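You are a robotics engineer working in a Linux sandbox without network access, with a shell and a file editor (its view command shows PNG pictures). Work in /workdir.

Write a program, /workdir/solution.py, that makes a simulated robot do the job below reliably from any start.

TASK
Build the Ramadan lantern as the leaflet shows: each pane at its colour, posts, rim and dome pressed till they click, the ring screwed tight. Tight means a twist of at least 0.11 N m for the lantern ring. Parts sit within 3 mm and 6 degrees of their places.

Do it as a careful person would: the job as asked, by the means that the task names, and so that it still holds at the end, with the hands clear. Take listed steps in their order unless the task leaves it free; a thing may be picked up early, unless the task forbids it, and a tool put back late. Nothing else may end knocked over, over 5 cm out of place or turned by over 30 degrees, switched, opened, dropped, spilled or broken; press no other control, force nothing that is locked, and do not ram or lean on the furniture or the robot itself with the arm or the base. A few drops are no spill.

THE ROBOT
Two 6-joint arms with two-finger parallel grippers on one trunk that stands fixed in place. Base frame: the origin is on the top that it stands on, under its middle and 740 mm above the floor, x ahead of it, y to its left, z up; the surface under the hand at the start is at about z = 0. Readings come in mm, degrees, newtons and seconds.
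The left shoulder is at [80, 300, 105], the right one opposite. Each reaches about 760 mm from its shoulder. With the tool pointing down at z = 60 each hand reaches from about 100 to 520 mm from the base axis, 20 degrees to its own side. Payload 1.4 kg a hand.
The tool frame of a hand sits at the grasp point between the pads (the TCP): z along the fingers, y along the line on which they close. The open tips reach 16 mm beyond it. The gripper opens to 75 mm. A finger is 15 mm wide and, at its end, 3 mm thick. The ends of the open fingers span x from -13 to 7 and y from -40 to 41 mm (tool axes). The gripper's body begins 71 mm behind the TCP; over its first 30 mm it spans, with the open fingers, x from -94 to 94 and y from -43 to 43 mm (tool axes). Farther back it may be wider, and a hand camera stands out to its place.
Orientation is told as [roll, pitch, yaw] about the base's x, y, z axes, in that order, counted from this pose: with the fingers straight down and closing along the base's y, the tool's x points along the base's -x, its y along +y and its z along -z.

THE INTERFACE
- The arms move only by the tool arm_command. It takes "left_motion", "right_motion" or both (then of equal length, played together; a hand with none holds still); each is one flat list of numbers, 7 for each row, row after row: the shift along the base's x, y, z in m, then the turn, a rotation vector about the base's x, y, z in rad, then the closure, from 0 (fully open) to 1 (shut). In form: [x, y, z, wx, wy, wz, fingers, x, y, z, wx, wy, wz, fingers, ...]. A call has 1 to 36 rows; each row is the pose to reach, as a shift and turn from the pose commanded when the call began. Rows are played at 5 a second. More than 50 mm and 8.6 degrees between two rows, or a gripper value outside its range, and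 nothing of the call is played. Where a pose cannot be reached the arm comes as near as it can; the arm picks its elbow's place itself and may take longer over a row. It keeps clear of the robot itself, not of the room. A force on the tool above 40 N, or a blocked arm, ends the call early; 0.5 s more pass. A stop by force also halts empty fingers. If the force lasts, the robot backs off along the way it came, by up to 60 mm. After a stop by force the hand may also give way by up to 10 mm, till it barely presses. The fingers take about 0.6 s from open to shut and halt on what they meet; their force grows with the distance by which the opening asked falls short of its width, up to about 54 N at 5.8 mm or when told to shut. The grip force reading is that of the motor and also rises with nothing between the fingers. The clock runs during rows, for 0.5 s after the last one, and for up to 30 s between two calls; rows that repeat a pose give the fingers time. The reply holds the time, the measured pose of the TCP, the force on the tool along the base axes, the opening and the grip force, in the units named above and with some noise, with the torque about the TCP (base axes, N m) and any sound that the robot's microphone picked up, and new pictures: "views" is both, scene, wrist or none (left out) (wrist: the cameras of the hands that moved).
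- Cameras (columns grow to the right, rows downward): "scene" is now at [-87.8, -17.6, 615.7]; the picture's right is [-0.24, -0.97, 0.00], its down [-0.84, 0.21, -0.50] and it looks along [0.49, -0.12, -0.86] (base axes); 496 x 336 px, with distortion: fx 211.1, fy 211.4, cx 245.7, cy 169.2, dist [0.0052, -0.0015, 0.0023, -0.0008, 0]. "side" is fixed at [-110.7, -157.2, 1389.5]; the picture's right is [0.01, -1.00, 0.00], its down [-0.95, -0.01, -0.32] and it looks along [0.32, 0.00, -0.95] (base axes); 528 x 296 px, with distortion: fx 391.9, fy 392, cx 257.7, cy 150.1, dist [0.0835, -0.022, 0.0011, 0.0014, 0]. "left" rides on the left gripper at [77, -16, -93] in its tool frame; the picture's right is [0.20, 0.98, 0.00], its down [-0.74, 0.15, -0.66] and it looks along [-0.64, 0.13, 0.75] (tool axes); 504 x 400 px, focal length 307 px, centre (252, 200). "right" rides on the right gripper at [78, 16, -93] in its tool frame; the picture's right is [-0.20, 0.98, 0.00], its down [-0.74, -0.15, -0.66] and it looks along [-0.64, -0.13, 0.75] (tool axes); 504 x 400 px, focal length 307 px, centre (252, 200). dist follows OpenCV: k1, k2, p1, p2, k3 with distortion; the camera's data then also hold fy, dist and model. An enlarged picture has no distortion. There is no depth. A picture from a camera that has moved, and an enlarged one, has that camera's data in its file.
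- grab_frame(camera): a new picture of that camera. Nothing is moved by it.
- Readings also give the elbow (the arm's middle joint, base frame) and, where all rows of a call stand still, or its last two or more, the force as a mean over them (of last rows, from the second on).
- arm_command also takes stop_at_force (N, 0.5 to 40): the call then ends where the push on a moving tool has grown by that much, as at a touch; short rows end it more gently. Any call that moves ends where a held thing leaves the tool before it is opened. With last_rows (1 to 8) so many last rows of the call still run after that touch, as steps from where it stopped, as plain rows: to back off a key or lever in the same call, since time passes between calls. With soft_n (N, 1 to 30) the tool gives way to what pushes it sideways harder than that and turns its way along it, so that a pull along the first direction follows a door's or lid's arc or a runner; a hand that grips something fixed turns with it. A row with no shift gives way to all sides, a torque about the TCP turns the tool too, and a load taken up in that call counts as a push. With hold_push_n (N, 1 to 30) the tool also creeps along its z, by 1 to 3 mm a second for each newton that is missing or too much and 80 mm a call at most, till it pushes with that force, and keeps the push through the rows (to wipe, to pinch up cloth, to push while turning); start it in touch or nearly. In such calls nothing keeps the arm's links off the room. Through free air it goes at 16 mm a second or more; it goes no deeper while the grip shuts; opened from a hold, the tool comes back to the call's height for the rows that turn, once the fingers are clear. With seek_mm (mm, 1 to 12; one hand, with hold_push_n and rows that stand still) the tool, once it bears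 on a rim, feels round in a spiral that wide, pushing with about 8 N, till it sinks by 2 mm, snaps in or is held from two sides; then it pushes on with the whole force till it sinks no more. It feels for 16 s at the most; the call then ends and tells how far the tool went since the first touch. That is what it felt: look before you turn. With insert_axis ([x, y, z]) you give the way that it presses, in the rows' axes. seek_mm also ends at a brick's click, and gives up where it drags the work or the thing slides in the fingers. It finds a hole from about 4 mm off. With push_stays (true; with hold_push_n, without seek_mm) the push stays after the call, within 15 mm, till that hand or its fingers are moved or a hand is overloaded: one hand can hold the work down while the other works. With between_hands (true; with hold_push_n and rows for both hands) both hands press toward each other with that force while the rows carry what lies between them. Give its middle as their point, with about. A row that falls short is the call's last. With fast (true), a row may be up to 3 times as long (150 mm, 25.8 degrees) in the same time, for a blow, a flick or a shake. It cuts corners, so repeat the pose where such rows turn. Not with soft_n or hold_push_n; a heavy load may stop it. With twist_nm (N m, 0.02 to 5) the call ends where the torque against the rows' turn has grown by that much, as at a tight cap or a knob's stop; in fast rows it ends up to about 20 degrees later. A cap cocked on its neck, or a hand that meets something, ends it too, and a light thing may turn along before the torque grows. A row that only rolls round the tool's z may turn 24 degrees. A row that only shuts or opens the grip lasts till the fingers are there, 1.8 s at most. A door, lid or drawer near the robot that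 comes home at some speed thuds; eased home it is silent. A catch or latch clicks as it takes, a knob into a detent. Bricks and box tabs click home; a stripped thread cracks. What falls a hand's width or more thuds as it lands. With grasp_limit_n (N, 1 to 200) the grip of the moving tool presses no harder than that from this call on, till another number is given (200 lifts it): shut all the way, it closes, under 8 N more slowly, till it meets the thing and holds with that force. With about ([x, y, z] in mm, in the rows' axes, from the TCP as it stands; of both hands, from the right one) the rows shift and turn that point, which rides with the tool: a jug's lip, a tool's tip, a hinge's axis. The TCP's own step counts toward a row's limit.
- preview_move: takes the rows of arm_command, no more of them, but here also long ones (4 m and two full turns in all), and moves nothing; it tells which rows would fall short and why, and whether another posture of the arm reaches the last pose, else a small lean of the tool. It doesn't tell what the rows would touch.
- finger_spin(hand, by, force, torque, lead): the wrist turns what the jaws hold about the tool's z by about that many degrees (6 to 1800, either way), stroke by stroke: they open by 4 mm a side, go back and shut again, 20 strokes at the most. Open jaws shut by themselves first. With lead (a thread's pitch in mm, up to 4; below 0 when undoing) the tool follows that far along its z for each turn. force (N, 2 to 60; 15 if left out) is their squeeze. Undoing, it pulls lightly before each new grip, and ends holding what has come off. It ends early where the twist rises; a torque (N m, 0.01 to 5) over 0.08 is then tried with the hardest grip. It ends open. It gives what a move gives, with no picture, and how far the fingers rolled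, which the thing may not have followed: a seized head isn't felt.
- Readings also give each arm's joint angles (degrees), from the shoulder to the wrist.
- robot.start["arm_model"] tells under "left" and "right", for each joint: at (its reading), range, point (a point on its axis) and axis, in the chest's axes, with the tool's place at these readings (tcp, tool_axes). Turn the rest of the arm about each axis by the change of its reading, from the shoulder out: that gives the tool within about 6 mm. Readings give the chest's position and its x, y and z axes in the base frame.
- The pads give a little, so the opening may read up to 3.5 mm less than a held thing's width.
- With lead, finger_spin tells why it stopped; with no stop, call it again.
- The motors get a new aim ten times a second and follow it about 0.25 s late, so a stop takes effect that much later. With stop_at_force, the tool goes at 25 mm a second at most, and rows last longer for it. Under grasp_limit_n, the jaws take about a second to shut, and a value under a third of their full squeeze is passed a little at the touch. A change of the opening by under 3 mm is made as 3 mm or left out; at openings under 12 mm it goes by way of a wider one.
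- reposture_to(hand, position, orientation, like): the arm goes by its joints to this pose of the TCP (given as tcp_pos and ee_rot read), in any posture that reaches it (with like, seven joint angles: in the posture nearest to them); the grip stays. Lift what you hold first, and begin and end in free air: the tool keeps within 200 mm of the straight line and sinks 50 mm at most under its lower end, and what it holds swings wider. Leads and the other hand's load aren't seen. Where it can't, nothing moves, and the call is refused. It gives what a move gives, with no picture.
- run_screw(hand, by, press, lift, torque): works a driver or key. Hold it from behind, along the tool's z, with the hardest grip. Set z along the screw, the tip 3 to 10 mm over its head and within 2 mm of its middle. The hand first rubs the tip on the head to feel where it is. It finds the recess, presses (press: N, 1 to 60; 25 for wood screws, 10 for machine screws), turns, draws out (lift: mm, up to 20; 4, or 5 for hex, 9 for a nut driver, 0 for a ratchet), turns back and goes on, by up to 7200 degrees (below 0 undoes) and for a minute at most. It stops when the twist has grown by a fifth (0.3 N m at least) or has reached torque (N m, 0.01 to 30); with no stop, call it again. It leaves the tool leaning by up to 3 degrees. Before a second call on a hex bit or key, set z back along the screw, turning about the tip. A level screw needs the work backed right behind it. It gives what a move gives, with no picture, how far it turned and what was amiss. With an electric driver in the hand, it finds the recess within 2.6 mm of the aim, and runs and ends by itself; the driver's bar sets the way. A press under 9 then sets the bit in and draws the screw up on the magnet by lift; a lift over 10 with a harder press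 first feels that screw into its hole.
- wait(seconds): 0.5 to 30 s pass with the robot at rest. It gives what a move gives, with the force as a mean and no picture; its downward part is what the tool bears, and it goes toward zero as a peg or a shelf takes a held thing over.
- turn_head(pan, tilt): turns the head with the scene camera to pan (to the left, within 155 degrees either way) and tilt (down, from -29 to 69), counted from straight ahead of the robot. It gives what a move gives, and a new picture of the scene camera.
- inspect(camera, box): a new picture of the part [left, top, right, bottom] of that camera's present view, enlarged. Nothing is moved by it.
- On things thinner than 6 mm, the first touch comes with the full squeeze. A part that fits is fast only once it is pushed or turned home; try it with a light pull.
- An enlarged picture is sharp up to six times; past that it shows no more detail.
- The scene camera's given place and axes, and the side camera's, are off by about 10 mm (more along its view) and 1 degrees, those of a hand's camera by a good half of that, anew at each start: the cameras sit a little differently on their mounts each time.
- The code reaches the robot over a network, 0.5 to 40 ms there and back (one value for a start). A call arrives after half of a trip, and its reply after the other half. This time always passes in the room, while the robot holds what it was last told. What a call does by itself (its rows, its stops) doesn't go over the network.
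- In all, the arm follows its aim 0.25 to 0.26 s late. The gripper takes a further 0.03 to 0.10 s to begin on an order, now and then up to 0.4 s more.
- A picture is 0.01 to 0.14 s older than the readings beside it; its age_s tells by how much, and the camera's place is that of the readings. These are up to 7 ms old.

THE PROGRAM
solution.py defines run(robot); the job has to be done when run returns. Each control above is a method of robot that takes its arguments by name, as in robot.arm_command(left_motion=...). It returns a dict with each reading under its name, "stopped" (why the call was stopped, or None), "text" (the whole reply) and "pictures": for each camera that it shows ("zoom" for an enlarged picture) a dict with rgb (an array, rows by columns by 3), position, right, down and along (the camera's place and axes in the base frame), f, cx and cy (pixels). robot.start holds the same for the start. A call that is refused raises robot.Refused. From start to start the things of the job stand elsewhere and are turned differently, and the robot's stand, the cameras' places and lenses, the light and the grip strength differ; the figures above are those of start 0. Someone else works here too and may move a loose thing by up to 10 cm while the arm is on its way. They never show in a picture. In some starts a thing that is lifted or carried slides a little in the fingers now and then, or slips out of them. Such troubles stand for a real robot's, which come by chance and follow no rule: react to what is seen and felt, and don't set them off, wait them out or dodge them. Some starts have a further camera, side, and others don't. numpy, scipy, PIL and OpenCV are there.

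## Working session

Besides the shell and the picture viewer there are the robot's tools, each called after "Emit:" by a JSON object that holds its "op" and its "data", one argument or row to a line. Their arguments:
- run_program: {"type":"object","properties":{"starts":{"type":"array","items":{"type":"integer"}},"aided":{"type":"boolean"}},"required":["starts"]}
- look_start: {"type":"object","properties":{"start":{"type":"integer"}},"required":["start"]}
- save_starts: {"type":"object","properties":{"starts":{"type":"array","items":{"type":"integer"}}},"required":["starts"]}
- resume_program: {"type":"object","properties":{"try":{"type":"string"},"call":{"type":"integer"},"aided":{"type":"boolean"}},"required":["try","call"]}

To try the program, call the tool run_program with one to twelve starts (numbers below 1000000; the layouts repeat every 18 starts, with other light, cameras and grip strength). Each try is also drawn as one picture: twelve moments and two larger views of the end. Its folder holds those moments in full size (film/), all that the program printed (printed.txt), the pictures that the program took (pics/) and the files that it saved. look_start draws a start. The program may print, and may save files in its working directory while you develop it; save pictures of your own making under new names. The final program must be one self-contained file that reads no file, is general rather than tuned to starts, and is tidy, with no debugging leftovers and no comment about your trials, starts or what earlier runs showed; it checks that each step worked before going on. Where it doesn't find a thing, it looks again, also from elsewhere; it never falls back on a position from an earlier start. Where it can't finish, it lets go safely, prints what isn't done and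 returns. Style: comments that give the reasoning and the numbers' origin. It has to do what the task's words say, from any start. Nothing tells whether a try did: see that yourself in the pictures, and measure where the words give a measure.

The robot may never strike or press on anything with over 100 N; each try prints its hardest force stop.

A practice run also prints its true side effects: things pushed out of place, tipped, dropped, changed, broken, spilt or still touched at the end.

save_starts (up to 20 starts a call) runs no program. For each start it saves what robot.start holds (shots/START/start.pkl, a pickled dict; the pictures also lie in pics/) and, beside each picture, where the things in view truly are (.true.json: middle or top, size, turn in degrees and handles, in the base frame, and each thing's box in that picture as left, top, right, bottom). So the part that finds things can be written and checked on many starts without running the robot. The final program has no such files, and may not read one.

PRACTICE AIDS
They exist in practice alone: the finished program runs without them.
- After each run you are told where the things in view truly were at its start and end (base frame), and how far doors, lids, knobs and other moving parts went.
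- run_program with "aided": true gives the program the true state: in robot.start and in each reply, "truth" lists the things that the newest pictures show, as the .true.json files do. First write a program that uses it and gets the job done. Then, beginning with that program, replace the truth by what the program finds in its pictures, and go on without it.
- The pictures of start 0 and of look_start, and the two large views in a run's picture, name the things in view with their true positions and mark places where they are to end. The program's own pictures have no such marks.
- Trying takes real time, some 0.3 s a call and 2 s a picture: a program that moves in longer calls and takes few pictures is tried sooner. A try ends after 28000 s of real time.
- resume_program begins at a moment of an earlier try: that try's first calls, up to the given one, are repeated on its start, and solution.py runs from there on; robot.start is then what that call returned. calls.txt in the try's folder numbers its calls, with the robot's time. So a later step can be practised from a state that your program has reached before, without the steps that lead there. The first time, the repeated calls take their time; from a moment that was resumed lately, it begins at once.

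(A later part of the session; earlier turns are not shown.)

```bash
cd /workdir && cat dev/steps.py dev/dbg.py dev/tcom.py dev/dv.py
```

```text
# ---------------------------------------------------------------- the steps of the leaflet

def drag(arm, goal):
    """Slide the pinched base to the goal. It takes about 7 N, which the arm is asked for beforehand."""
    base, centre = arm.held, arm.grip[:3, 3]
    force, moment = 5.0, 0.0
    for _ in range(16):
        way, spin = (goal[:3, 3] - base.T[:3, 3]) * (1, 1, 0), wrap(heading(goal[:, 0]) - heading(base.T[:, 0]))
        left = max(norm(way), 2 * abs(spin))
        note('drag', base.T, left, force, moment, arm.width, DBG['last'][arm.hand + '_contact_force'])
        if left < 8:
            break
        share = min(1.0, 30 / left)
        there = shifted(*base.T[:2, 3] + share * way[:2]) @ rz(heading(base.T[:, 0]) + share * spin)
        arm.line(there @ inv(arm.grip), push=arm.torques(np.r_[force * way / left, 0, 0, moment], centre), touching=True)
        wrench = arm.wrench(centre)
        force, moment = np.clip(wrench[:3] @ unit(way), 3, 14), np.clip(wrench[5], -0.7, 0.7)
    arm.relax()


# Where to try next (mm) when a part bears on the edge of its opening.
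NUDGES = [(0, 0), (0, 0)] + [tuple(p[:2]) for p in circle(2.5, 0, 3)]


def bring(arm, place, point=(0, 0, 0)):
    """Carry the held part to this pose on the base, and get the other hand to watch this point of it."""
    arm.travel(tool_for(arm, place))
    watch(arm, apply(arm.cell.base.T @ place, point))
    if not measure(arm, arm.held, 6).good(0.3):
        raise Trouble('the %s is not seen in the hand' % arm.held.name)


def hover(arm, place, point=(0, 0, 0)):
    """Bring this point of the held part to where it is at this pose on the base, going by fresh pictures."""
    arm.line(tool_for(arm, place))
    for _ in range(3):
        measure(arm, arm.held)
        miss = norm(apply(arm.held.T, point) - apply(arm.cell.base.T @ place, point))
        arm.settle(tool_for(arm, place), apply(arm.grip, point), tries=2)
        note('hover', miss, offset(arm, place))
        if miss < 3.0:
            break


def pecks(arm, entry, point=(0, 0, 0), depth=4.5):
    """Lower the held part into an opening, which it meets at the pose entry; where it bears, rub it round lightly.

    Yields each time that the part has sunk in, and goes on trying for as long as it is asked to."""
    def sunk():
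        return (apply(arm.cell.base.T @ entry, point) - apply(arm.held.T, point))[2]

    for nudge in NUDGES:
        there = shifted(*nudge) @ entry
        hover(arm, shifted(z=3) @ there, point)
        arm.line(tool_for(arm, shifted(z=-depth) @ there), step=2, touching=True)
        note('peck', nudge, sunk(), offset(arm, entry), DBG['last'][arm.hand + '_contact_force'])
        for radius in (1.6, 3.2):
            if sunk() < 0.45 * depth:
                round_trip = np.vstack([circle(radius, -depth, 8), (radius, 0, -depth), (0, 0, -depth)])
                arm.line(*[tool_for(arm, shifted(*p) @ there) for p in round_trip], step=2, touching=True)
                note('rub', radius, sunk(), offset(arm, entry), DBG['last'][arm.hand + '_contact_force'])
        if sunk() > 0.45 * depth:
            yield
        arm.line(shifted(z=max(4 + sunk(), 2)) @ arm.T, step=3, touching=True)
    raise Trouble('the %s finds no way into its place' % arm.held.name)


def fetch(cell, arms, part, grasps, costs, opening, width, lift, seat, height, **doubt):
    """Take the part with the hand and grasp that suit its seat. Returns the arm and the seat, turned to suit it."""
    arm, part.T, grasp = choose_grasp(arms, part, grasps, costs, opening, lift, cell.base.T @ seat @ part.alike, height)
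    take(arm, part, grasp, opening, width, lift, **doubt)
    cell.heard = ''
    return arm, seat @ part.alike[easiest(arm, cell.base.T @ seat @ part.alike, height, opening)]


def press(arm, seat, point, forces):
    """Press the held part straight down at this point of it, harder and harder, until it clicks."""
    for force in forces:
        there = shifted(z=-max(offset(arm, seat)[2], 0) - 1) @ arm.T
        arm.line(there, step=1, push=arm.torques(np.r_[-force * Z, 0, 0, 0], apply(arm.grip, point)), touching=True)
        note('press', force, arm.cell.heard, offset(arm, seat), DBG['last'][arm.hand + '_contact_force'], arm.width)
        if 'snap' in arm.cell.heard:
            break
    arm.relax()
    return 'snap' in arm.cell.heard


def leave(arm, seat, opening):
    """Let go of the part and see that it sits in its place."""
    part = let_go(arm, opening)
    arm.cell.set_in(part, arm.cell.base, seat)
    found = measure(arm, part)
    note('LEFT', part.name, sixes(inv(part.T) @ found.T), found.share)


def set_candle(cell, candle):
    tilts = np.array([10, 20, 30, 40, 50.0])
    arm, seat = fetch(cell, cell.arms.values(), candle, held_at((0, 0, 44), tilts), 0.3 * tilts, 44, 22, 30,
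                      shifted(z=WELL_FLOOR), 35)
    bring(arm, shifted(z=35) @ seat)
    next(pecks(arm, shifted(z=10) @ seat))
    arm.line(tool_for(arm, shifted(z=-4) @ seat), step=2, touching=True)
    leave(arm, seat, 40)


def set_pane(cell, pane, slot):
    tilts = np.array([15, 20, 25, 30, 35, 40, 50.0])
    arm, seat = fetch(cell, cell.arms.values(), pane, held_at((0, 0, PANE_HEIGHT - 12), tilts), 0.4 * tilts, 22, 4, 30,
                      rz(60 * slot + 30) @ shifted(SLOT_OUT, 0, WELL_FLOOR) @ rz(90), 30, search=14, shift=(4, 4, 2), tilt=(2, 2, 3))

    def slanted(along, height, slant=6.0):
        return seat @ shifted(21 + along, 0, height) @ ry(slant) @ shifted(-21)

    top, corner = BASE_TOP - WELL_FLOOR, (21, 0, 0)
    bring(arm, shifted(z=32) @ seat)
    next(pecks(arm, slanted(-3, top - 0.5), corner))
    arm.line(*[tool_for(arm, T) for T in (slanted(4, top - 4.5), slanted(4, top - 4.5, 0), slanted(0, top - 8, 0))], step=2, touching=True)
    note('upright', offset(arm, seat), DBG['last'][arm.hand + '_contact_force'])
    arm.line(tool_for(arm, shifted(z=-3) @ seat), step=2, touching=True)
    leave(arm, seat, 14)


def set_post(cell, post, corner):
    tilts = np.array([10, 15, 20, 25, 30, 35.0])
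    grasps = on_axis(POST_HEIGHT, tilts)
    arm, seat = fetch(cell, cell.arms.values(), post, grasps, 0.4 * tilts, 9, 4.6, 30,
                      rz(60 * corner) @ shifted(PIN_OUT, 0, BASE_TOP), 15, bear=2.0, search=14, shift=(4, 4, 2), tilt=(1.5, 1.5, 0.1))
    outward = seat[:3, 3] * (1, 1, 0) / PIN_OUT
    bring(arm, shifted(*(14 * outward + 15 * Z)) @ seat)
    for _ in pecks(arm, shifted(z=PIN_TOP - BASE_TOP) @ seat):
        if press(arm, seat, (0, 0, 0), (12, 24)):
            break
    leave(arm, seat, 12)


def set_rim(cell, rim):
    tilts = np.array([10, 20, 30, 40.0])
    grasps = np.vstack([held_at((0, side * COLLAR_OUT, RIM_PLATE + 1.5), tilts, (7, 0, TIP)) for side in (1, -1)])
    arm, seat = fetch(cell, cell.arms.values(), rim, grasps, 0.4 * np.tile(tilts, 2), 16, 2.5, 30,
                      shifted(z=BASE_TOP + POST_HEIGHT), 18)
    bring(arm, shifted(z=18) @ seat)
    for _ in pecks(arm, shifted(z=POST_PIN) @ seat):
        if press(arm, seat, arm.held.T[:3, :3].T @ (apply(arm.T, (3, 0, 12)) - arm.held.T[:3, 3]), (5, 10, 15, 20, 25, 30)):
            break
        raise Trouble('no snap')
    leave(arm, seat, 14)


def on_axis(height, tilts):
    """Grasps on a round part with the fingertips' low corners at this height."""
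    return held_at((0, 0, height + 4 * np.tan(np.radians(tilts))), tilts, (3, 0, TIP))


def set_dome(cell, dome):
    tilts = np.array([25, 30, 35, 40, 45.0])
    grasps = (rz(np.arange(0, 60, 20))[:, None] @ on_axis(63, tilts)).reshape(-1, 4, 4)
    arm, seat = fetch(cell, cell.arms.values(), dome, grasps, 0.4 * np.tile(tilts, 3), 44, 23.8, 30,
                      shifted(z=BASE_TOP + POST_HEIGHT + RIM_PLATE), 20)
    bring(arm, shifted(z=20) @ seat)
    for _ in pecks(arm, shifted(z=COLLAR_TOP - RIM_PLATE) @ seat):
        if press(arm, seat, (0, 0, 0), (5, 10, 15, 20, 25, 30)):
            break
        raise Trouble('no snap')
    leave(arm, seat, 40)


def set_crown(cell, crown):
    tilts = np.array([30, 35, 40, 45.0])
    arm, seat = fetch(cell, cell.arms.values(), crown, on_axis(2.5, tilts), 0.4 * tilts, 54, 34, 30,
                      cell.dome.seat @ shifted(z=KNOB_TOP), 30)
    bring(arm, shifted(z=30) @ seat)
    next(pecks(arm, shifted(z=STUD_TOP - KNOB_TOP) @ seat))
    arm.line(tool_for(arm, shifted(z=-2) @ seat), step=2.5, touching=True)
    leave(arm, seat, 46)
# ---- dev only
import pickle, time, traceback, os
np.set_printoptions(precision=2, suppress=True, linewidth=200)
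DBG = dict(n=0, cell=None, t0=time.time(), truth={}, time=0)
def show(T): return np.r_[T[:3, 3], Rot.from_matrix(T[:3, :3]).as_euler('xyz', degrees=True)]
def fmt(a):
    if isinstance(a, tuple): a = np.array(a, float)
    if isinstance(a, np.ndarray): return str(show(a) if a.shape == (4, 4) else a).replace('  ', ' ').replace('  ', ' ')
    return '%.2f' % a if isinstance(a, float) else str(a)
def drawn(v, items, blockers=()):
    im = np.clip(v.rgb[:, :, ::-1] * 1.25, 0, 255).astype(np.uint8).copy()
    for model, T, *bl in items:
        P, n, c = outline(v, model, T, bl[0] if bl else blockers)
        if not len(P): continue
        uv = v.project(apply(T, P)); off, cl = find_edges(v, uv, n, c, 3); kk = v.f / max(60, np.median(v.depth(apply(T, P))))
        for p, o, k in zip(uv, off, cl):
            cv2.circle(im, tuple(np.round(p * 8).astype(int)), 6, (0, 255, 0) if k > 0.17 and abs(o) < max(1.2, .4 * kk) else (255, 0, 255), -1, cv2.LINE_AA, 3)
    return im
def note(*a, view=None, items=(), blockers=()):
    tag = ''
    if view is not None:
        DBG['n'] += 1; tag = '#%d' % DBG['n']
        cv2.imwrite('v%03d.jpg' % DBG['n'], drawn(view, items, blockers), [cv2.IMWRITE_JPEG_QUALITY, 88])
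    with open('log.txt', 'a') as f: print('c%d' % DBG.get('calls', 0), *map(fmt, a), tag, file=f)
_call = Cell.call
def _logged(self, control, **k):
    DBG['calls'] = DBG.get('calls', 0) + 1
    t = time.time(); r = _call(self, control, **k); DBG[control] = DBG.get(control, 0) + time.time() - t; DBG['last'] = r if 'left_contact_force' in r else DBG.get('last'); DBG['time'] = r.get('time', DBG['time'])
    if r.get('truth'):
        DBG['now'] = r['truth']
        for t in (r['truth']['things'] if isinstance(r['truth'], dict) else r['truth']): DBG['truth'][t['name']] = t
    if control == 'arm_command':
        extra = [l for l in r['text'].split('\n') if not l.startswith(('time', 'left_', 'right_', 'chest', 'head', 'right j', 'left j'))]
        if extra or r['stopped']: note('  TEXT', r['stopped'], extra, [k for k in r if not k.startswith(('left', 'right', 'chest', 'head'))])
    return r
Cell.call = _logged
def keepview(v):
    return dict(rgb=v.raw, f=v.f, cx=v.c[0], cy=v.c[1], T=v.T, name=v.name, blockers=[([(q.colour, q.points) for q in m], T) for m, T in v.blockers])
_vinit = View.__init__
def _vi(self, pic, *a, **k):
    _vinit(self, pic, *a, **k); self.raw = pic['rgb']
View.__init__ = _vi
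def truthT(t): return shifted(t['centre'][0], t['centre'][1], t['foot_top_z'][0]) @ rz(t['yaw'])
def run(robot):
    import cProfile, pstats
    pr = cProfile.Profile()
    try: pr.runcall(main, robot)
    except Exception as e: print(' < '.join('%s:%d' % (f.name, f.lineno) for f in traceback.extract_tb(e.__traceback__)[:1:-1]), repr(e))
    pstats.Stats(pr, stream=open('prof.txt', 'w')).sort_stats('cumtime').print_stats(45)
    print('real %.0f sim %.0f calls %d arm %.0f pics %.0f' % (time.time() - DBG['t0'], DBG['time'], DBG.get('calls', 0), DBG.get('arm_command', 0), DBG.get('inspect', 0)))
def save_state(cell, name):
    plain = lambda o, keys: {k: getattr(o, k) for k in keys if hasattr(o, k)}
    st = dict(calls=DBG['calls'], cell=plain(cell, ('lens', 'floor', 'head_error', 'sightings', 'marks', 'colours')),
              arms={h: dict(plain(a, ('errors', 'slack', 'lag', 'side', 'sag', 'free_sag', 'closure', 'grip', 'push', 'aim', 'mount', 'q')), held=cell.things.index(a.held) if a.held else None) for h, a in cell.arms.items()},
              things=[dict(plain(t, ('name', 'T', 'slack', 'seat')), holder=cell.things.index(t.holder) if t.holder else None) for t in cell.things])
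    pickle.dump(st, open('state_%s.pkl' % name, 'wb')); print('state', name, DBG['calls'], 'sim', DBG['time'])
def load_state(robot, path, make):
    st = pickle.load(open(path, 'rb')); robot.start['pictures'] = st['cell']['lens']; DBG['calls'] = st['calls']
    if 'left_tcp_pos' not in robot.start: print('no readings in start')
    cell = Cell(robot); cell.__dict__.update(st['cell']); make(cell, st)
    for t, d in zip(cell.things, st['things']):
        t.T, t.slack, t.seat = None if d['T'] is None else small(sixes(d['T'])), d['slack'], d['seat']; h = d.get('holder', 1 if d['seat'] is not None else None); t.holder = None if h is None else cell.things[h]
    for h, a in cell.arms.items():
        a.__dict__.update(st['arms'][h]); a.held = None if a.held is None else cell.things[a.held]
    return cell
def make(cell, st=None):
    wall=lambda x,y:Thing('wall',[Piece(None,block(x,y,(0,900)))],np.eye(4),3)
    cell.things+=[wall((548,900),(-900,900)),wall((-100,900),(465,900)),wall((-100,900),(-900,-620)),Thing('leaflet',[Piece(None,[(x,y,z) for y in (-560,-145) for x,z in ((425,0),(510,280),(600,0),(600,280))])],np.eye(4),3)]
    cell.colours=('blue','red','green')*2; cell.base.model=base_model(cell.colours)
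    cell.panes=[Thing(c+' pane',pane_model(c),turns=2) for c in ('red','red','green','green','blue','blue')]
    cell.posts=[Thing('post',POST,turns=24) for _ in range(6)]
    cell.candle,cell.rim,cell.dome,cell.crown,cell.ring=Thing('candle',CANDLE,turns=24),Thing('rim',RIM,turns=6),Thing('dome',dome_model(),turns=6),Thing('crown',CROWN,turns=24),Thing('ring',ring_model(),turns=2)
    cell.racks=[Thing('pane rack',PANE_RACK),Thing('post rack',POST_RACK)]
    cell.things+=cell.panes+cell.posts+[cell.candle,cell.rim,cell.dome,cell.crown,cell.ring]+cell.racks
def park(a): a.travel(shifted(230,300*SIDE[a.hand],240)@ry(-25)@DOWN)
def setup(robot):
    cell=Cell(robot); make(cell); tr=robot.start['truth']; tr=tr['things'] if isinstance(tr,dict) else tr
    by=lambda n:sorted([t for t in tr if n in t['name']],key=lambda t:-t['centre'][1])
    for p,t in zip(cell.panes+cell.posts,by('pane')+by('post')): p.T=truthT(t)
    for p in (cell.base,cell.candle,cell.rim,cell.crown): p.T=truthT(by(p.name)[0])
    for r,ps,a in zip(cell.racks,(cell.panes,cell.posts),(10,-2)): r.T=shifted(*np.mean([p.T[:2,3] for p in ps],0))@rz(a)
    cell.dome.T=shifted(290,-255); cell.ring.T=shifted(292,-411,10.4)@rz(146)@rx(-99); cell.dome.slack=cell.ring.slack=15
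    cell.lens['scene']=cell.call('turn_head',pan=0,tilt=54)['pictures']['scene']
    for a in cell.arms.values(): park(a)
    base=cell.base; bt=base.T; cell.marks.append(np.r_[bt[:2,3],heading(bt[:,0])])
    v=cell.look('scene',apply(bt,base.points),30); F=fit([v],base.model,bt,20,2,search=30,reach=6); F=fit([v],base.model,F.T,10,2); cell.sight(v,F,0)
    for a in (cell.left,cell.right): calibrate_arm(cell,a,base,6); park(a)
    print(np.array(cell.calibrate())); print(cell.marks,show(bt)); cell.floor=0
    save_state(cell,'calib'); return cell
# offline helpers
import json, pickle, glob, sys, os, time
for _f in ('geo','see','body','parts','room','arm','cell','skills'): exec(compile(open(f'/workdir/dev/{_f}.py').read(),_f,'exec'))
np.set_printoptions(precision=2,suppress=True,linewidth=170)
camT=camera_pose
def mkview(p,blockers=(),T=None):
    v=View(p,camT(p) if T is None else T,blockers); v.raw=p['rgb']; return v
def loadpic(f):
    f=f[:-4] if f.endswith('.png') else f
    p=json.load(open(f+'.json')); p['rgb']=cv2.imread(f+'.png')[:,:,::-1]; return p
def load(f,blockers=()): return mkview(loadpic(f),blockers)
def draw(v,items,blockers=(),gain=1.3,sc=1):
    im=np.clip(getattr(v,'raw',v.rgb)[:,:,::-1]*gain,0,255).astype(np.uint8).copy()
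    if sc!=1: im=cv2.resize(im,None,fx=sc,fy=sc,interpolation=cv2.INTER_CUBIC)
    for model,T in items:
        X,n,c=outline(v,model,T,blockers)
        if not len(X): continue
        uv=v.project(apply(T,X)); off,cl=find_edges(v,uv,n,c,3); kk=v.f/max(60,np.median(v.depth(apply(T,X))))
        for p,o,k in zip(uv,off,cl):
            cv2.circle(im,tuple(np.round(((p+0.5)*sc-0.5)*8).astype(int)),6,(0,255,0) if k>0.17 and abs(o)<max(1.2,.4*kk) else (255,0,255),-1,cv2.LINE_AA,3)
    return im
def mont(ims,cols,out='/workdir/tmp/a.png'):
    H=max(i.shape[0] for i in ims); W=max(i.shape[1] for i in ims); rows=(len(ims)+cols-1)//cols
    M=np.zeros((rows*H,cols*W,3),np.uint8)
    for k,i in enumerate(ims): M[k//cols*H:k//cols*H+i.shape[0],k%cols*W:k%cols*W+i.shape[1]]=i
    cv2.imwrite(out,M)
def show(T): return np.r_[T[:3,3],Rot.from_matrix(T[:3,:3]).as_euler('xyz',degrees=True)]
def readT(r,h):
    a=r[h+'_ee_rot']; return shifted(*r[h+'_tcp_pos'])@rz(a[2])@ry(a[1])@rx(a[0])@DOWN
def unkeep(k):
    v=View(k,k['T'],[([Piece(c,p,rough=True) for c,p in m],T) for m,T in k['blockers']]); v.raw=k['rgb']; v.name=k['name']; return v
def truthT(t): return shifted(t['centre'][0], t['centre'][1], t['foot_top_z'][0]) @ rz(t['yaw'])
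```

```bash
cd /workdir && for f in t11 t12 t13 t14 t15 t16 t17 t18 t19; do echo "#### $f"; cat dev/$f.py; done; cat build.sh l.sh
```

```text
#### t11
def make(cell, st=None):
    wall=lambda x,y:Thing('wall',[Piece(None,block(x,y,(0,900)))],np.eye(4),3)
    cell.things+=[wall((548,900),(-900,900)),wall((-100,900),(465,900)),wall((-100,900),(-900,-620)),wall((425,900),(-900,-160))]
    cell.colours=('blue','red','green')*2; cell.base.model=base_model(cell.colours)
    cell.panes=[Thing(c+' pane',pane_model(c),turns=2) for c in ('red','red','green','green','blue','blue')]
    cell.posts=[Thing('post',POST,turns=24) for _ in range(6)]
    cell.candle,cell.rim,cell.dome,cell.crown,cell.ring=Thing('candle',CANDLE,turns=24),Thing('rim',RIM,turns=6),Thing('dome',dome_model(),turns=6),Thing('crown',CROWN,turns=24),Thing('ring',ring_model(),turns=2)
    cell.racks=[Thing('pane rack',PANE_RACK),Thing('post rack',POST_RACK)]
    cell.things+=cell.panes+cell.posts+[cell.candle,cell.rim,cell.dome,cell.crown,cell.ring]+cell.racks
def park(a): a.travel(shifted(230,300*SIDE[a.hand],240)@ry(-25)@DOWN)
def setup(robot):
    cell=Cell(robot); make(cell); tr=robot.start['truth']; tr=tr['things'] if isinstance(tr,dict) else tr
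    by=lambda n:sorted([t for t in tr if n in t['name']],key=lambda t:-t['centre'][1])
    for p,t in zip(cell.panes+cell.posts,by('pane')+by('post')): p.T=truthT(t)
    for p in (cell.base,cell.candle,cell.rim,cell.crown): p.T=truthT(by(p.name)[0])
    for r,ps,a in zip(cell.racks,(cell.panes,cell.posts),(10,-2)): r.T=shifted(*np.mean([p.T[:2,3] for p in ps],0))@rz(a)
    cell.dome.T=shifted(290,-255); cell.ring.T=shifted(292,-411,10.4)@rz(146)@rx(-99); cell.dome.slack=cell.ring.slack=15
    cell.lens['scene']=cell.call('turn_head',pan=0,tilt=54)['pictures']['scene']
    for a in cell.arms.values(): park(a)
    base=cell.base; bt=base.T; cell.marks.append(np.r_[bt[:2,3],heading(bt[:,0])])
    v=cell.look('scene',apply(bt,base.points),30); F=fit([v],base.model,bt,20,2,search=30,reach=6); F=fit([v],base.model,F.T,10,2); cell.sight(v,F,0)
    for a in (cell.left,cell.right): calibrate_arm(cell,a,base,6); park(a)
    print(np.array(cell.calibrate())); print(cell.marks,show(bt)); cell.floor=0
    save_state(cell,'calib'); return cell
def main(robot):
    cell=setup(robot); data={}; a=cell.right
    for name,centre,size in (('dome',(290,-255,45),50),('ring',(282,-426,8),30)):
        centre=np.array(centre,float); C=viewpoints(a,centre,(140,200),1500,turns=90,tilts=(-10,70)); vis=[]
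        for k in range(5):
            eye=np.array([unit(a.camera(q)[:3,3]-centre) for q in C])
            i=np.argmax(cdist(eye,vis).min(1)) if vis else np.argmin(eye[:,2]); vis.append(eye[i])
            a.travel(C[i]); v=cell.look(a.hand,centre+block(*[(-size,size)]*3),2); data.setdefault(name,[]).append(keepview(v))
    pickle.dump(data,open('data.pkl','wb'))
    park(a); save_state(cell,'looked')
    base=cell.base
    grasps=held_at((0,(WELL_SIDE+BASE_SIDE)/2,BASE_TOP-7),[0,8],(0,0,16))
    goal=shifted(250,-15)@rz(heading(base.T[:,0]))
    G=base.alike[:,None]@grasps
    sc=np.min([ease(a,T@G,66,[base]) for T in (base.T,goal,shifted(z=40)@base.T)],0)-0.03*np.abs(ik('right',goal@G)[...,5]); print(sc)
    g=G.reshape(-1,4,4)[np.argmax(sc)]
    take(a,base,g,66,49.6,0)
    v=cell.look('right',apply(base.T,base.points)); note('gripped',view=v)
    for f in (0,4,8,12):
        T=a.T if f==0 else T
        a.line(shifted(z=3)@T,push=torques('right',a.joints,5,a.grip[:3,3],f*Z),touching=True); note('lift',f,sixes(inv(base.T@inv(a.grip))@a.T),a.T[2,3]-T[2,3],DBG['last']['right_contact_force'],DBG['last'].get('right_mean force'))
        v=cell.look('right',apply(base.T,base.points)); F=fit([v],base.model,base.T); note('base',F.T,F.share,view=v)
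    a.line(T,touching=True)
#### t12
def main(robot):
    cell=load_state(robot,'/workdir/runs/017_start12/state_looked.pkl',make); a=cell.right
    cell.dome.T=shifted(292,-255.3)@rz(58); cell.ring.T=shifted(300,-406.5,13.3)@rz(142)@rx(-102); cell.dome.slack=cell.ring.slack=0
    base=cell.base
    grasps=held_at((0,(WELL_SIDE+BASE_SIDE)/2,BASE_TOP-7),[0,8],(0,0,16))
    goal=shifted(250,-15)@rz(heading(base.T[:,0]))
    G=base.alike[:,None]@grasps
    sc=np.min([ease(a,T@G,66,[base]) for T in (base.T,goal,shifted(z=40)@base.T)],0)-0.03*np.abs(ik('right',goal@G)[...,5])
    g=G.reshape(-1,4,4)[np.argmax(sc)]
    take(a,base,g,66,52.5,0); T=a.T; B=base.T
    for f in (0,3,6,9,12,15):
        a.line(shifted(z=3)@T,push=torques('right',a.joints,5,a.grip[:3,3],f*Z),touching=True); note('lift',f,sixes(inv(T)@a.T),a.T[2,3]-T[2,3],DBG['last']['right_contact_force'],DBG['last'].get('right_mean force'))
        note('  aim-read',ik('right',a.aim)-a.q,a.aim[:3,3]-fk('right',a.q)[:3,3],a.push,a.q,a.width)
        v=cell.look('right',apply(base.T,base.points)); F=fit([v],base.model,base.T); note('base',F.T,sixes(inv(base.T)@F.T),F.share,view=v)
        if a.T[2,3]-T[2,3]>5: break
    a.line(T,touching=True)
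#### t13
def main(robot):
    cell=load_state(robot,'/workdir/runs/017_start12/state_looked.pkl',make); a=cell.right
    cell.dome.T=shifted(292,-255.3)@rz(58); cell.ring.T=shifted(300,-406.5,13.3)@rz(142)@rx(-102); cell.dome.slack=cell.ring.slack=0
    a.closure=1.0
    def rep(*t): L=DBG['last']; note(*t,'tip',apply(a.T,(1,0,16)),'lead',ik('right',a.aim)-a.q,'F',np.array(L.get('right_mean force') or L['right_contact_force']),np.array(L['right_ft_torque']))
    for tilt in (12,35):
        G=shifted(225,-75,0)@rz(50)@ry(-tilt)@DOWN@shifted(-1,0,-16)
        a.travel(shifted(z=25)@G); rep('above')
        a.line(shifted(z=6)@G); rep('6')
        a.line(shifted(z=-3)@G,touching=True); rep('-3')
        q=a.joints
        for f in (5,10,15,20,25,30,20,10,0):
            a.follow(q,push=torques('right',q,5,(1,0,16),-f*Z),touching=True); rep('f',f,'want',np.degrees(a.push/STIFFNESS))
            if f==20: cell.call('wait',seconds=2); rep('wait')
        a.line(shifted(z=25)@G,touching=True); rep('up')
    G=shifted(225,-75,0)@rz(50)@ry(-12)@DOWN@shifted(-1,0,-16)
    a.travel(shifted(z=25)@G); a.line(shifted(z=3)@G); rep('3')
    r=cell.call('arm_command',right_motion=[0,0,0,0,0,0,1.]*15,hold_push_n=20,insert_axis=[0,0,-1]); rep('hold'); note(r['text'])
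    r=cell.call('wait',seconds=1); rep('wait')
    r=cell.call('arm_command',right_motion=[0,0,0.02,0,0,0,1.]*3); rep('up')
#### t14
def main(robot):
    cell=load_state(robot,'/workdir/runs/017_start12/state_looked.pkl',make); a=cell.right
    cell.dome.T=shifted(292,-255.3)@rz(58); cell.ring.T=shifted(300,-406.5,13.3)@rz(142)@rx(-102); cell.dome.slack=cell.ring.slack=0
    base=cell.base
    grasps=held_at((0,(WELL_SIDE+BASE_SIDE)/2,BASE_TOP-8),[0,8],(0,0,16))
    goal=shifted(245,-15)@rz(heading(base.T[:,0])+20)
    G=base.alike[:,None]@grasps
    sc=np.min([ease(a,T@G,66,[base]) for T in (base.T,goal,shifted(z=40)@base.T)],0)-0.03*np.abs(ik('right',goal@G)[...,5])
    g=G.reshape(-1,4,4)[np.argmax(sc)]
    take(a,base,g,66,52.5,0)
    drag(a,goal); note('end',base.T,goal)
    let_go(a,66); base.T=shifted(*base.T[:2,3])@rz(heading(base.T[:,0])); see(a,base)
    cell.marks.append(np.r_[base.T[:2,3],heading(base.T[:,0])])
    calibrate_arm(cell,a,base,3); park(a); calibrate_arm(cell,cell.left,base,4)
    print(np.array(cell.calibrate()),cell.marks)
    save_state(cell,'dragged')
    set_candle(cell,cell.candle)
    save_state(cell,'candle')
#### t15
def main(robot):
    cell=load_state(robot,'/workdir/runs/028_start12/state_post4.pkl',make)
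    set_post(cell,cell.posts[5],5)
    save_state(cell,'post5')
    look_over(cell.left,cell.rim,(220,300),search=15)
    set_rim(cell,cell.rim); save_state(cell,'rim')
    look_over(cell.right,cell.dome,(220,300),search=15)
    set_dome(cell,cell.dome); save_state(cell,'dome')
    look_over(cell.right,cell.crown,(200,280),search=15)
    set_crown(cell,cell.crown); save_state(cell,'crown')
#### t16
def main(robot):
    cell=load_state(robot,'/workdir/runs/030_start12/state_dome.pkl',make)
    look_over(cell.right,cell.crown,(200,280),search=15)
    set_crown(cell,cell.crown); save_state(cell,'crown')
    ring=cell.ring
    look_over(cell.right,ring,(200,280),search=20)
    tilts=np.arange(-90,91,5.0); tilts=tilts[np.abs(tilts)>55]
    grasps=rz(90)@held_at((0,0,6),tilts,(2.5,0,12.5))
    seat=cell.crown.seat@shifted(z=CROWN_HEIGHT); seats=seat@rz(np.arange(0,360,10))
    for arm in cell.arms.values():
        tk=(ring.T@ring.alike)[:,None]@grasps
        tk=np.min([ease(arm,T,36,[ring]) for T in (tk,approach(tk,40))],0).max(0)
        lv=cell.base.T@shifted(z=9)@seats[:,None]@grasps
        lv=ease(arm,lv,22,[ring])
        for t,a,b in zip(tilts,tk,lv.T): note(arm.hand,t,a,''.join('#' if x>12 else '+' if x>0 else '.' for x in b))
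#### t17
def main(robot):
    cell=load_state(robot,'/workdir/runs/032_start12/state_crown.pkl',make)
    ring=cell.ring; arm=cell.right
    look_over(arm,ring,(200,280),search=20)
    tilts=np.arange(70,91,5.0)
    grasps=rz(90)@held_at((0,0,6),tilts,(2.5,0,12.5))
    seat=cell.crown.seat@shifted(z=CROWN_HEIGHT); seats=seat@rz(np.arange(0,360,10))
    arm,ring.T,grasp=choose_grasp([arm],ring,grasps,0.2*tilts,36,30,cell.base.T@seats,15)
    take(arm,ring,grasp,36,22.4,30)
    ok=ease(arm,cell.base.T@shifted(z=9)@seats@inv(arm.grip),22,[ring])>10
    k=max(range(36),key=lambda k:np.cumprod(ok[k-np.arange(36)]).sum()); n=np.cumprod(ok[k-np.arange(36)]).sum()
    note('range',k,n); seat=seats[k]
    bring(arm,shifted(z=20)@seat)
    entry=shifted(z=9.5)@seat
    hover(arm,shifted(z=3)@entry)
    save_state(cell,'hover')
    def rep(*t): L=DBG['last']; note(*t,offset(arm,seat),'F',np.array(L['right_contact_force']),np.array(L['right_ft_torque']),'W',arm.wrench(arm.grip[:3,3]),arm.width)
    arm.line(tool_for(arm,shifted(z=-5)@entry),step=2,touching=True); rep('down')
    measure(arm,ring); rep('seen')
    for radius in (1.6,):
        trip=np.vstack([circle(radius,-5,8),(radius,0,-5),(0,0,-5)])
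        arm.line(*[tool_for(arm,shifted(*p)@entry) for p in trip],step=2,touching=True); rep('rub')
    z=offset(arm,seat)[2]
    for a in range(20,10*n-9,20):
        arm.line(*[tool_for(arm,shifted(z=z-3)@seat@rz(-b)) for b in (a-10,a)],step=6,touching=True); rep('turn',a)
    measure(arm,ring); rep('seen')
    save_state(cell,'turned')
    arm.line(shifted(z=4)@arm.T,step=2,touching=True); rep('pull')
    measure(arm,ring); rep('seen')
#### t18
def main(robot):
    cell=load_state(robot,'/workdir/runs/033_start12/state_hover.pkl',make)
    ring=cell.ring; arm=cell.right
    seat=cell.crown.seat@shifted(z=CROWN_HEIGHT)@rz(90)
    measure(arm,ring,3)
    seat=seat@rz(-20)
    entry=shifted(z=9.5)@seat
    arm.line(shifted(z=4)@arm.T)
    hover(arm,shifted(z=5)@entry)
    hover(arm,shifted(z=2)@entry)
    def rep(*t): L=DBG['last']; note(*t,offset(arm,seat),'F',np.array(L['right_contact_force']),np.array(L['right_ft_torque']),arm.width)
    def push(f): return arm.torques(np.r_[-f*Z,0,0,0],arm.grip[:3,3])
    arm.line(tool_for(arm,shifted(z=-3)@entry),step=1.5,touching=True); rep('down')
    measure(arm,ring); rep('seen')
    arm.line(tool_for(arm,shifted(z=-3)@entry),step=0.5,push=push(3),touching=True); rep('push')
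    measure(arm,ring); rep('seen')
    if norm(offset(arm,seat)[:2])>1.8: return
    z=offset(arm,seat)[2]
    for a in range(20,81,20):
        arm.line(*[tool_for(arm,shifted(z=z-1)@seat@rz(-b)) for b in (a-10,a)],step=6,push=push(3),touching=True); rep('turn',a)
    measure(arm,ring); rep('seen')
    arm.relax(); rep('relaxed')
    save_state(cell,'turned')
    arm.line(shifted(z=2)@arm.T,step=1,push=push(-1.5),touching=True); rep('pull')
    measure(arm,ring); rep('seen')
#### t19
def main(robot):
    cell=load_state(robot,'/workdir/runs/035_start12/state_grip11.pkl',make)
    ring=cell.ring; arm=cell.right; base=cell.base
    seat=cell.crown.seat@shifted(z=CROWN_HEIGHT)
    def rep(*t): L=DBG['last']; note(*t,offset(arm,seat),'F',np.array(L['right_contact_force']),np.array(L['right_ft_torque']),arm.width,DBG['time'])
    z,yaw=3.6,78.19
    G=held_at((0,0,RING_LOOP),60,(0,0,10))
    start=125+45; a=start+wrap(yaw-start,90)
    pose_at=lambda b:base.T@shifted(z=z)@seat@rz(b)@G
    for n in range(20):
        try:
            arm.line(*[pose_at(b) for b in np.linspace(a,start-90,13)[1:]],step=14 if z>1.2 else 6,touching=True,twist_nm=0.12,rest=0); rep('stroke',z)
        except Stopped:
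            rep('STOP'); break
        yaw=heading((inv(base.T@seat)@ring.T)[:,0]); arm.held=None; arm.fingers(60); z-=0.25
        cell.set_in(ring,base,shifted(z=z)@seat@rz(yaw))
        a=start+wrap(yaw-start,90)
        arm.line(*[pose_at(b) for b in np.linspace(start-90,a,13)[1:]],step=14,rest=0)
        if n%3==2:
            F=measure(arm,ring); rel=inv(base.T@seat)@F.T; d=wrap(heading(rel[:,0])-yaw); yaw+=d; a+=d
            note('RING',n,rel[2,3],yaw,d,base.T,F.share)
        note('miss',apply(arm.T,(0,0,10))-apply(pose_at(a),(0,0,10)),arm.width)
        arm.fingers(0); ring.holder=None; arm.held,arm.grip=ring,inv(arm.T)@base.T@shifted(z=z)@seat@rz(yaw)
        save_state(cell,'grip%d'%n)
    else: return
    for m in (0.05,0.1,0.15,0.2,0.25,0.3,0.35,0.4):
        for k in range(2):
            b=heading((inv(base.T@seat)@arm.T@inv(G))[:,0])
            arm.line(pose_at(b-1),step=1,push=arm.torques([0,0,0,0,0,-m],(0,0,10)),touching=True); rep('m',m,cell.heard)
    measure(arm,ring); note(base.T)
#!/bin/sh
cd /workdir/dev; cat "$@" > ../solution.py; python3 -m pyflakes ../solution.py 2>/dev/null; python3 -m py_compile ../solution.py
#!/bin/sh
d=$(ls -d /workdir/runs/* | tail -1); echo $d; grep -v '^c[0-9]*    #' $d/log.txt | tail -n ${1:-200}
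```

```bash
cd /workdir && ./l.sh 80; ls runs/036_start12 | head -50; cat runs/036_start12/printed.txt
```

```text
/workdir/runs/036_start12
c843 stroke 3.60 [-1.96 -2.29 4.45 -0.16 -0.42 -8.61] F [ 0.4 -0.8 0.3] [-0.18 -0.1 0.07] 36.50 1493.70 
c845 miss [ 1.12 1. -0.04] 59.40 
c847 stroke 3.35 [ -3.25 -1.73 3.35 -0.36 0.08 -99.82] F [ 1.3 -0.3 -1.9] [-0.1 -0.04 0.04] 4.90 1507.20 
c849 miss [-0.39 0.83 -0.01] 59.70 
c851 stroke 3.10 [ -2.55 -1.77 3.13 -0.45 -0.38 171.18] F [ 1.1 -0.7 -1.3] [-0.31 -0.08 0.1 ] 36.50 1518.80 
c855   far scene [ 1.28 -3.16 -1.36] 0.81 209 
c855 lantern [ 0.15 -0.36 0.11] [-0.08 0.08 -0.08] 1.00 62 
c855 held [-0.19 0.25 0.5 ] [ 0.09 -0.08 -0.25] 0.70 287 rel [ -0.31 -0.23 218.64 -0.01 -0.02 171.12] 
c855 RING 2 3.24 171.12 -0.17 [237.07 -8.67 0.91 0.28 0.54 -64.91] 0.70 
c855 miss [-0.81 -3.39 0.31] 59.70 
c857 stroke 2.85 [ 0.06 0.11 2.65 -0.59 0.39 80.77] F [-0.7 -4.1 -1.9] [ 0.15 -0.27 0.04] 4.90 1533.90 
c859 miss [-0.6 -0.02 -1.09] 60.30 
c861 stroke 2.60 [ -0.11 -0.18 2.6 -0.01 -0.17 -10.16] F [ 0.4 -2.2 1.5] [0.02 0.01 0.04] 36.50 1547.10 
c863 miss [0.06 0.4 0.75] 59.70 
c865 stroke 2.35 [ 0.41 0.27 2.44 0.64 0.26 -99.82] F [ 0.3 -1.6 -1.8] [-0.01 -0.13 0.03] 4.60 1559.00 
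c869   far scene [ 1.27 -3.27 -1.02] 0.81 205 
c869 lantern [ 0.94 -0.03 0.46] [ 0.25 0.34 -0.19] 0.97 65 
c869 held [0.24 1.03 0.01] [-1.61 0.85 -0.77] 0.67 255 rel [ -1.27 0.57 217.04 -1.23 0.65 -100.29] 
c869 RING 5 1.64 -100.29 -0.58 [237.74 -9.22 0.8 0.55 0.85 -65.05] 0.67 
c869 miss [-1.44 1.8 -0.62] 60.30 
c871 stroke 2.10 [ -2.35 -1.55 1.82 -0.7 -0.07 170.17] F [ 2.1 -0.2 -0.4] [-0.25 -0.09 0.05] 36.50 1571.00 
c873 miss [1.05 0.61 0.76] 59.70 
c875 stroke 1.85 [-2.59 -1.56 1.68 -0.33 0.1 80.75] F [ 1.1 -1.4 -2.4] [-0.06 -0.15 0.06] 4.90 1581.40 
c877 miss [ 0. -0.78 -0.07] 60.60 
c879 stroke 1.60 [-1.83 -1.57 1.46 0.08 -0.53 -9.24] F [ 0.7 -0.7 -0.7] [-0.16 -0.01 0.04] 36.50 1594.20 
c883   far scene [ 2.13 -3.84 -0.87] 0.82 215 
c883 lantern [-0.14 0.11 0.13] [ 0.08 0.19 -0.14] 0.98 65 
c883 held [ 0.16 -0.35 0.52] [-0.16 0.69 -0.41] 0.73 289 rel [ -0.48 -0.18 217.14 -0.21 0.49 -9.4 ] 
c883 RING 8 1.74 -9.40 -0.27 [237.73 -7.08 0.39 0.53 0.82 -65.3 ] 0.73 
c883 miss [-1.86 -1.78 -0.38] 59.70 
c885 stroke 1.35 [ 1.07 -0.36 1.58 0.42 -0.79 -99.78] F [ 0.7 -2.3 -1.6] [ 0.05 -0.04 0.09] 4.30 1606.80 
c887 miss [-0.33 0.07 0.88] 59.70 
c889 stroke 1.10 [ 0.45 -0.6 1. -0.96 -0.14 169.8 ] F [ 1.8 -1.7 -1.6] [ 0. -0.01 0.01] 36.50 1623.50 
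c891 miss [ 0.61 0.09 -0.02] 59.70 
c893 stroke 0.85 [ 0.5 -0.81 0.72 -0.59 -0.34 80.48] F [ 2.1 0.5 -2.6] [-0.09 -0.02 0.05] 4.60 1641.20 
c897   far scene [ 2.37 -4.83 -1.15] 0.81 207 
c897 lantern [0.25 0.14 0.3 ] [ 0.19 0.35 -0.4 ] 0.99 70 
c897 held [-0.27 -0.82 0.17] [ 0.81 -0.59 -0.2 ] 0.65 240 rel [ -0.82 0.18 215.87 0.43 -0.46 80.79] 
c897 RING 11 0.47 80.79 0.20 [238.61 -6.83 1.  0.76 1.13 -65.59] 0.65 
c897 miss [-2.04 1.12 -1.65] 59.40 
c899   TEXT stopped in row 8 (right hand): the torque grew by the amount asked; the commanded pose is now the measured one ['stopped in row 8 (right hand): the torque grew by the amount asked; the commanded pose is now the measured one'] ['stopped', 'text', 'time', 'stopped in row 8 (right hand)', 'truth', 'pictures'] 
c899 STOP [-0.45 -0.52 1.04 0.69 -0.13 63.54] F [-1.3 0.1 0.5] [ 0.01 0.13 -0.02] 36.50 1652.40 
c900 m 0.05  [-0.07 -0.43 0.8 0.65 -0.1 63.48] F [ 0.8 2.5 -1.4] [0.06 0.02 0.06] 36.50 1653.80 
c901 m 0.05  [-0.1 -0.42 0.69 0.64 -0.07 63.47] F [ 0.8 1.9 -1.2] [0.01 0.01 0.08] 36.50 1655.10 
c902 m 0.10  [-0.3 -0.56 -0.1 0.41 -0.1 63.21] F [ 0.3 0.5 -1.2] [0.06 0.09 0.11] 36.50 1656.40 
c903 m 0.10  [ 0.2 -0.27 0.43 0.39 -0.19 62.99] F [1.3 2.4 0.5] [-0.02 0.03 0.1 ] 36.50 1657.90 
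c904 m 0.15  [ 0.15 -0.53 -0.13 0.43 -0.12 62.96] F [1.3 1.2 0.3] [-0.01 0.14 0.06] 36.50 1659.30 
c905 m 0.15  [-0.39 -0.83 -0.05 0.36 -0.05 62.83] F [ 1.1 -0.2 0.8] [0.02 0.02 0.1 ] 36.50 1660.80 
c906 m 0.20  [-0.44 -0.73 -0.22 0.39 -0.06 62.83] F [1.7 2. 0.7] [-0.01 0.13 0.06] 36.50 1662.30 
c907 m 0.20  [ 0.01 -0.45 -0.23 0.39 -0.08 62.64] F [1. 1.8 0.2] [-0.03 0.08 0.05] 36.50 1663.90 
c908 m 0.25  [ 0.17 -0.32 -0.21 0.39 -0.06 62.5 ] F [0.7 1.1 1. ] [-0.09 0.01 0.09] 36.50 1665.40 
c909 m 0.25  [ 0.09 -0.16 0. 0.46 -0.06 62.49] F [1.4 1.5 0. ] [0.02 0.03 0.07] 36.50 1667.00 
c910 m 0.30  [ 0.01 -0.23 0.11 0.45 -0.09 62.45] F [1.1 0.1 0.5] [0.04 0.12 0.14] 36.50 1668.50 
c911 m 0.30  [ 0.51 -0.04 0.1 0.35 -0.02 62.04] F [1.1 2.3 0.2] [ 0. -0.05 0.07] 36.50 1670.00 
c912 m 0.35  [-0.23 -0.29 0.72 0.31 -0.16 61.97] F [-0.1 -1.2 0.7] [ 0.03 -0.1 0.11] 36.50 1671.40 
c913 m 0.35  [ 0.14 -0.4 -0.03 0.4 -0.1 61.65] F [1.7 2.3 0.5] [-0.05 0.03 0.07] 36.50 1672.70 
c914 m 0.40  [ 0.01 -0.38 -0.07 0.28 -0.13 61.23] F [ 1.1 0.4 -0.8] [ 0.03 -0.06 0.1 ] 36.50 1674.20 
c915 m 0.40  [ 0.2 -0.31 0.04 0.24 -0.09 61.07] F [1.8 1.5 1.5] [0. 0.04 0.15] 36.50 1675.80 
c917   far scene [ 2.29 -4.86 -1.58] 0.83 219 
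c917 lantern [ 1.11 -1.1 -0.12] [ 0.32 0.06 -0.68] 0.93 67 
c917 held [ 0.69 -0.13 -0.03] [-0.09 -0.93 -0.03] 0.76 243 rel [ -1.25 1.13 215.16 0.79 0.01 61.87] 
c917 [238.07 -8.3 0.85 1.06 1.2 -66.27] 
calls.txt
film
film.png
log.txt
pics
printed.txt
prof.txt
solution.py
state_grip0.pkl
state_grip1.pkl
state_grip10.pkl
state_grip11.pkl
state_grip2.pkl
state_grip3.pkl
state_grip4.pkl
state_grip5.pkl
state_grip6.pkl
state_grip7.pkl
state_grip8.pkl
state_grip9.pkl
v001.jpg
v002.jpg
v003.jpg
v004.jpg
v005.jpg
v006.jpg
v007.jpg
v008.jpg
v009.jpg
v010.jpg
state grip0 846 sim 1500.0
state grip1 850 sim 1513.5
state grip2 856 sim 1526.3
state grip3 860 sim 1540.8
state grip4 864 sim 1552.7
state grip5 870 sim 1565.8
state grip6 874 sim 1576.8
state grip7 878 sim 1588.2
state grip8 884 sim 1601.1
state grip9 888 sim 1612.9
state grip10 892 sim 1629.1
state grip11 898 sim 1648.3
real 1901 sim 1676 calls 917 arm 980 pics 10
```

View /workdir/start0/pics/000_scene.png

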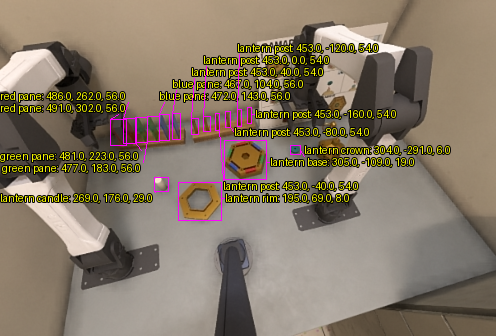

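```bash
cd /workdir && tail -22 runs/036_start12/calls.txt | cut -c1-420; cat runs/036_start12/prof.txt | head -60 | cut -c1-150
```

```text
896 1646.2 s inspect
897 1646.3 s inspect
898 1648.3 s arm_command
899 1652.4 s arm_command
900 1653.8 s arm_command
901 1655.1 s arm_command
902 1656.4 s arm_command
903 1657.9 s arm_command
904 1659.3 s arm_command
905 1660.8 s arm_command
906 1662.3 s arm_command
907 1663.9 s arm_command
908 1665.4 s arm_command
909 1667.0 s arm_command
910 1668.5 s arm_command
911 1670.0 s arm_command
912 1671.4 s arm_command
913 1672.7 s arm_command
914 1674.2 s arm_command
915 1675.8 s arm_command
916 1675.8 s inspect
917 1675.8 s inspect
         2788175 function calls (2776233 primitive calls) in 994.221 seconds

   Ordered by: cumulative time
   List reduced from 740 to 45 due to restriction <45>

   ncalls  tottime  percall  cumtime  percall filename:lineno(function)
        1    0.004    0.004  994.221  994.221 solution.py:1585(main)
       75    0.004    0.000  990.260   13.203 solution.py:1521(_logged)
       75    0.002    0.000  990.255   13.203 solution.py:981(call)
     3496  989.681    0.283  989.681    0.283 {built-in method select.select}
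       41    0.006    0.000  839.084   20.465 solution.py:915(line)
       41    0.012    0.000  838.960   20.462 solution.py:853(follow)
       24    0.000    0.000  141.362    5.890 solution.py:935(fingers)
        5    0.001    0.000   13.492    2.698 solution.py:1269(measure)
       10    0.001    0.000   10.357    1.036 solution.py:999(look)
       14    0.011    0.001    2.769    0.198 solution.py:459(fit_together)
      173    0.465    0.003    2.404    0.014 solution.py:303(outline)
      346    0.018    0.000    0.928    0.003 solution.py:205(hidden)
    15155    0.396    0.000    0.843    0.000 solution.py:187(hides)
      298    0.001    0.000    0.501    0.002 solution.py:787(weight_torques)
      298    0.002    0.000    0.500    0.002 {built-in method builtins.sum}
     1490    0.003    0.000    0.498    0.000 solution.py:788(<genexpr>)
     1192    0.037    0.000    0.495    0.000 solution.py:779(torques)
    89108    0.456    0.000    0.456    0.000 {method 'reduce' of 'numpy.ufunc' objects}
      252    0.001    0.000    0.423    0.002 solution.py:817(joints)
     1147    0.087    0.000    0.386    0.000 solution.py:282(mask)
       72    0.001    0.000    0.358    0.005 solution.py:1514(note)
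       10    0.018    0.002    0.318    0.032 solution.py:1505(drawn)
      159    0.000    0.000    0.295    0.002 solution.py:821(T)
       93    0.044    0.000    0.293    0.003 solution.py:436(adjust)
      164    0.074    0.000    0.238    0.001 solution.py:349(find_edges)
     3571    0.035    0.000    0.201    0.000 <frozen genericpath>:16(exists)
     1863    0.041    0.000    0.189    0.000 solution.py:111(links)
    21668    0.009    0.000    0.168    0.000 {method 'min' of 'numpy.ndarray' objects}
     3618    0.167    0.000    0.167    0.000 {built-in method posix.stat}
    15210    0.006    0.000    0.155    0.000 {method 'max' of 'numpy.ndarray' objects}
    19436    0.151    0.000    0.154    0.000 solution.py:271(project)
    10939    0.006    0.000    0.149    0.000 {method 'mean' of 'numpy.ndarray' objects}
      593    0.078    0.000    0.134    0.000 solution.py:183(faces)
      810    0.002    0.000    0.124    0.000 solution.py:423(T)
```

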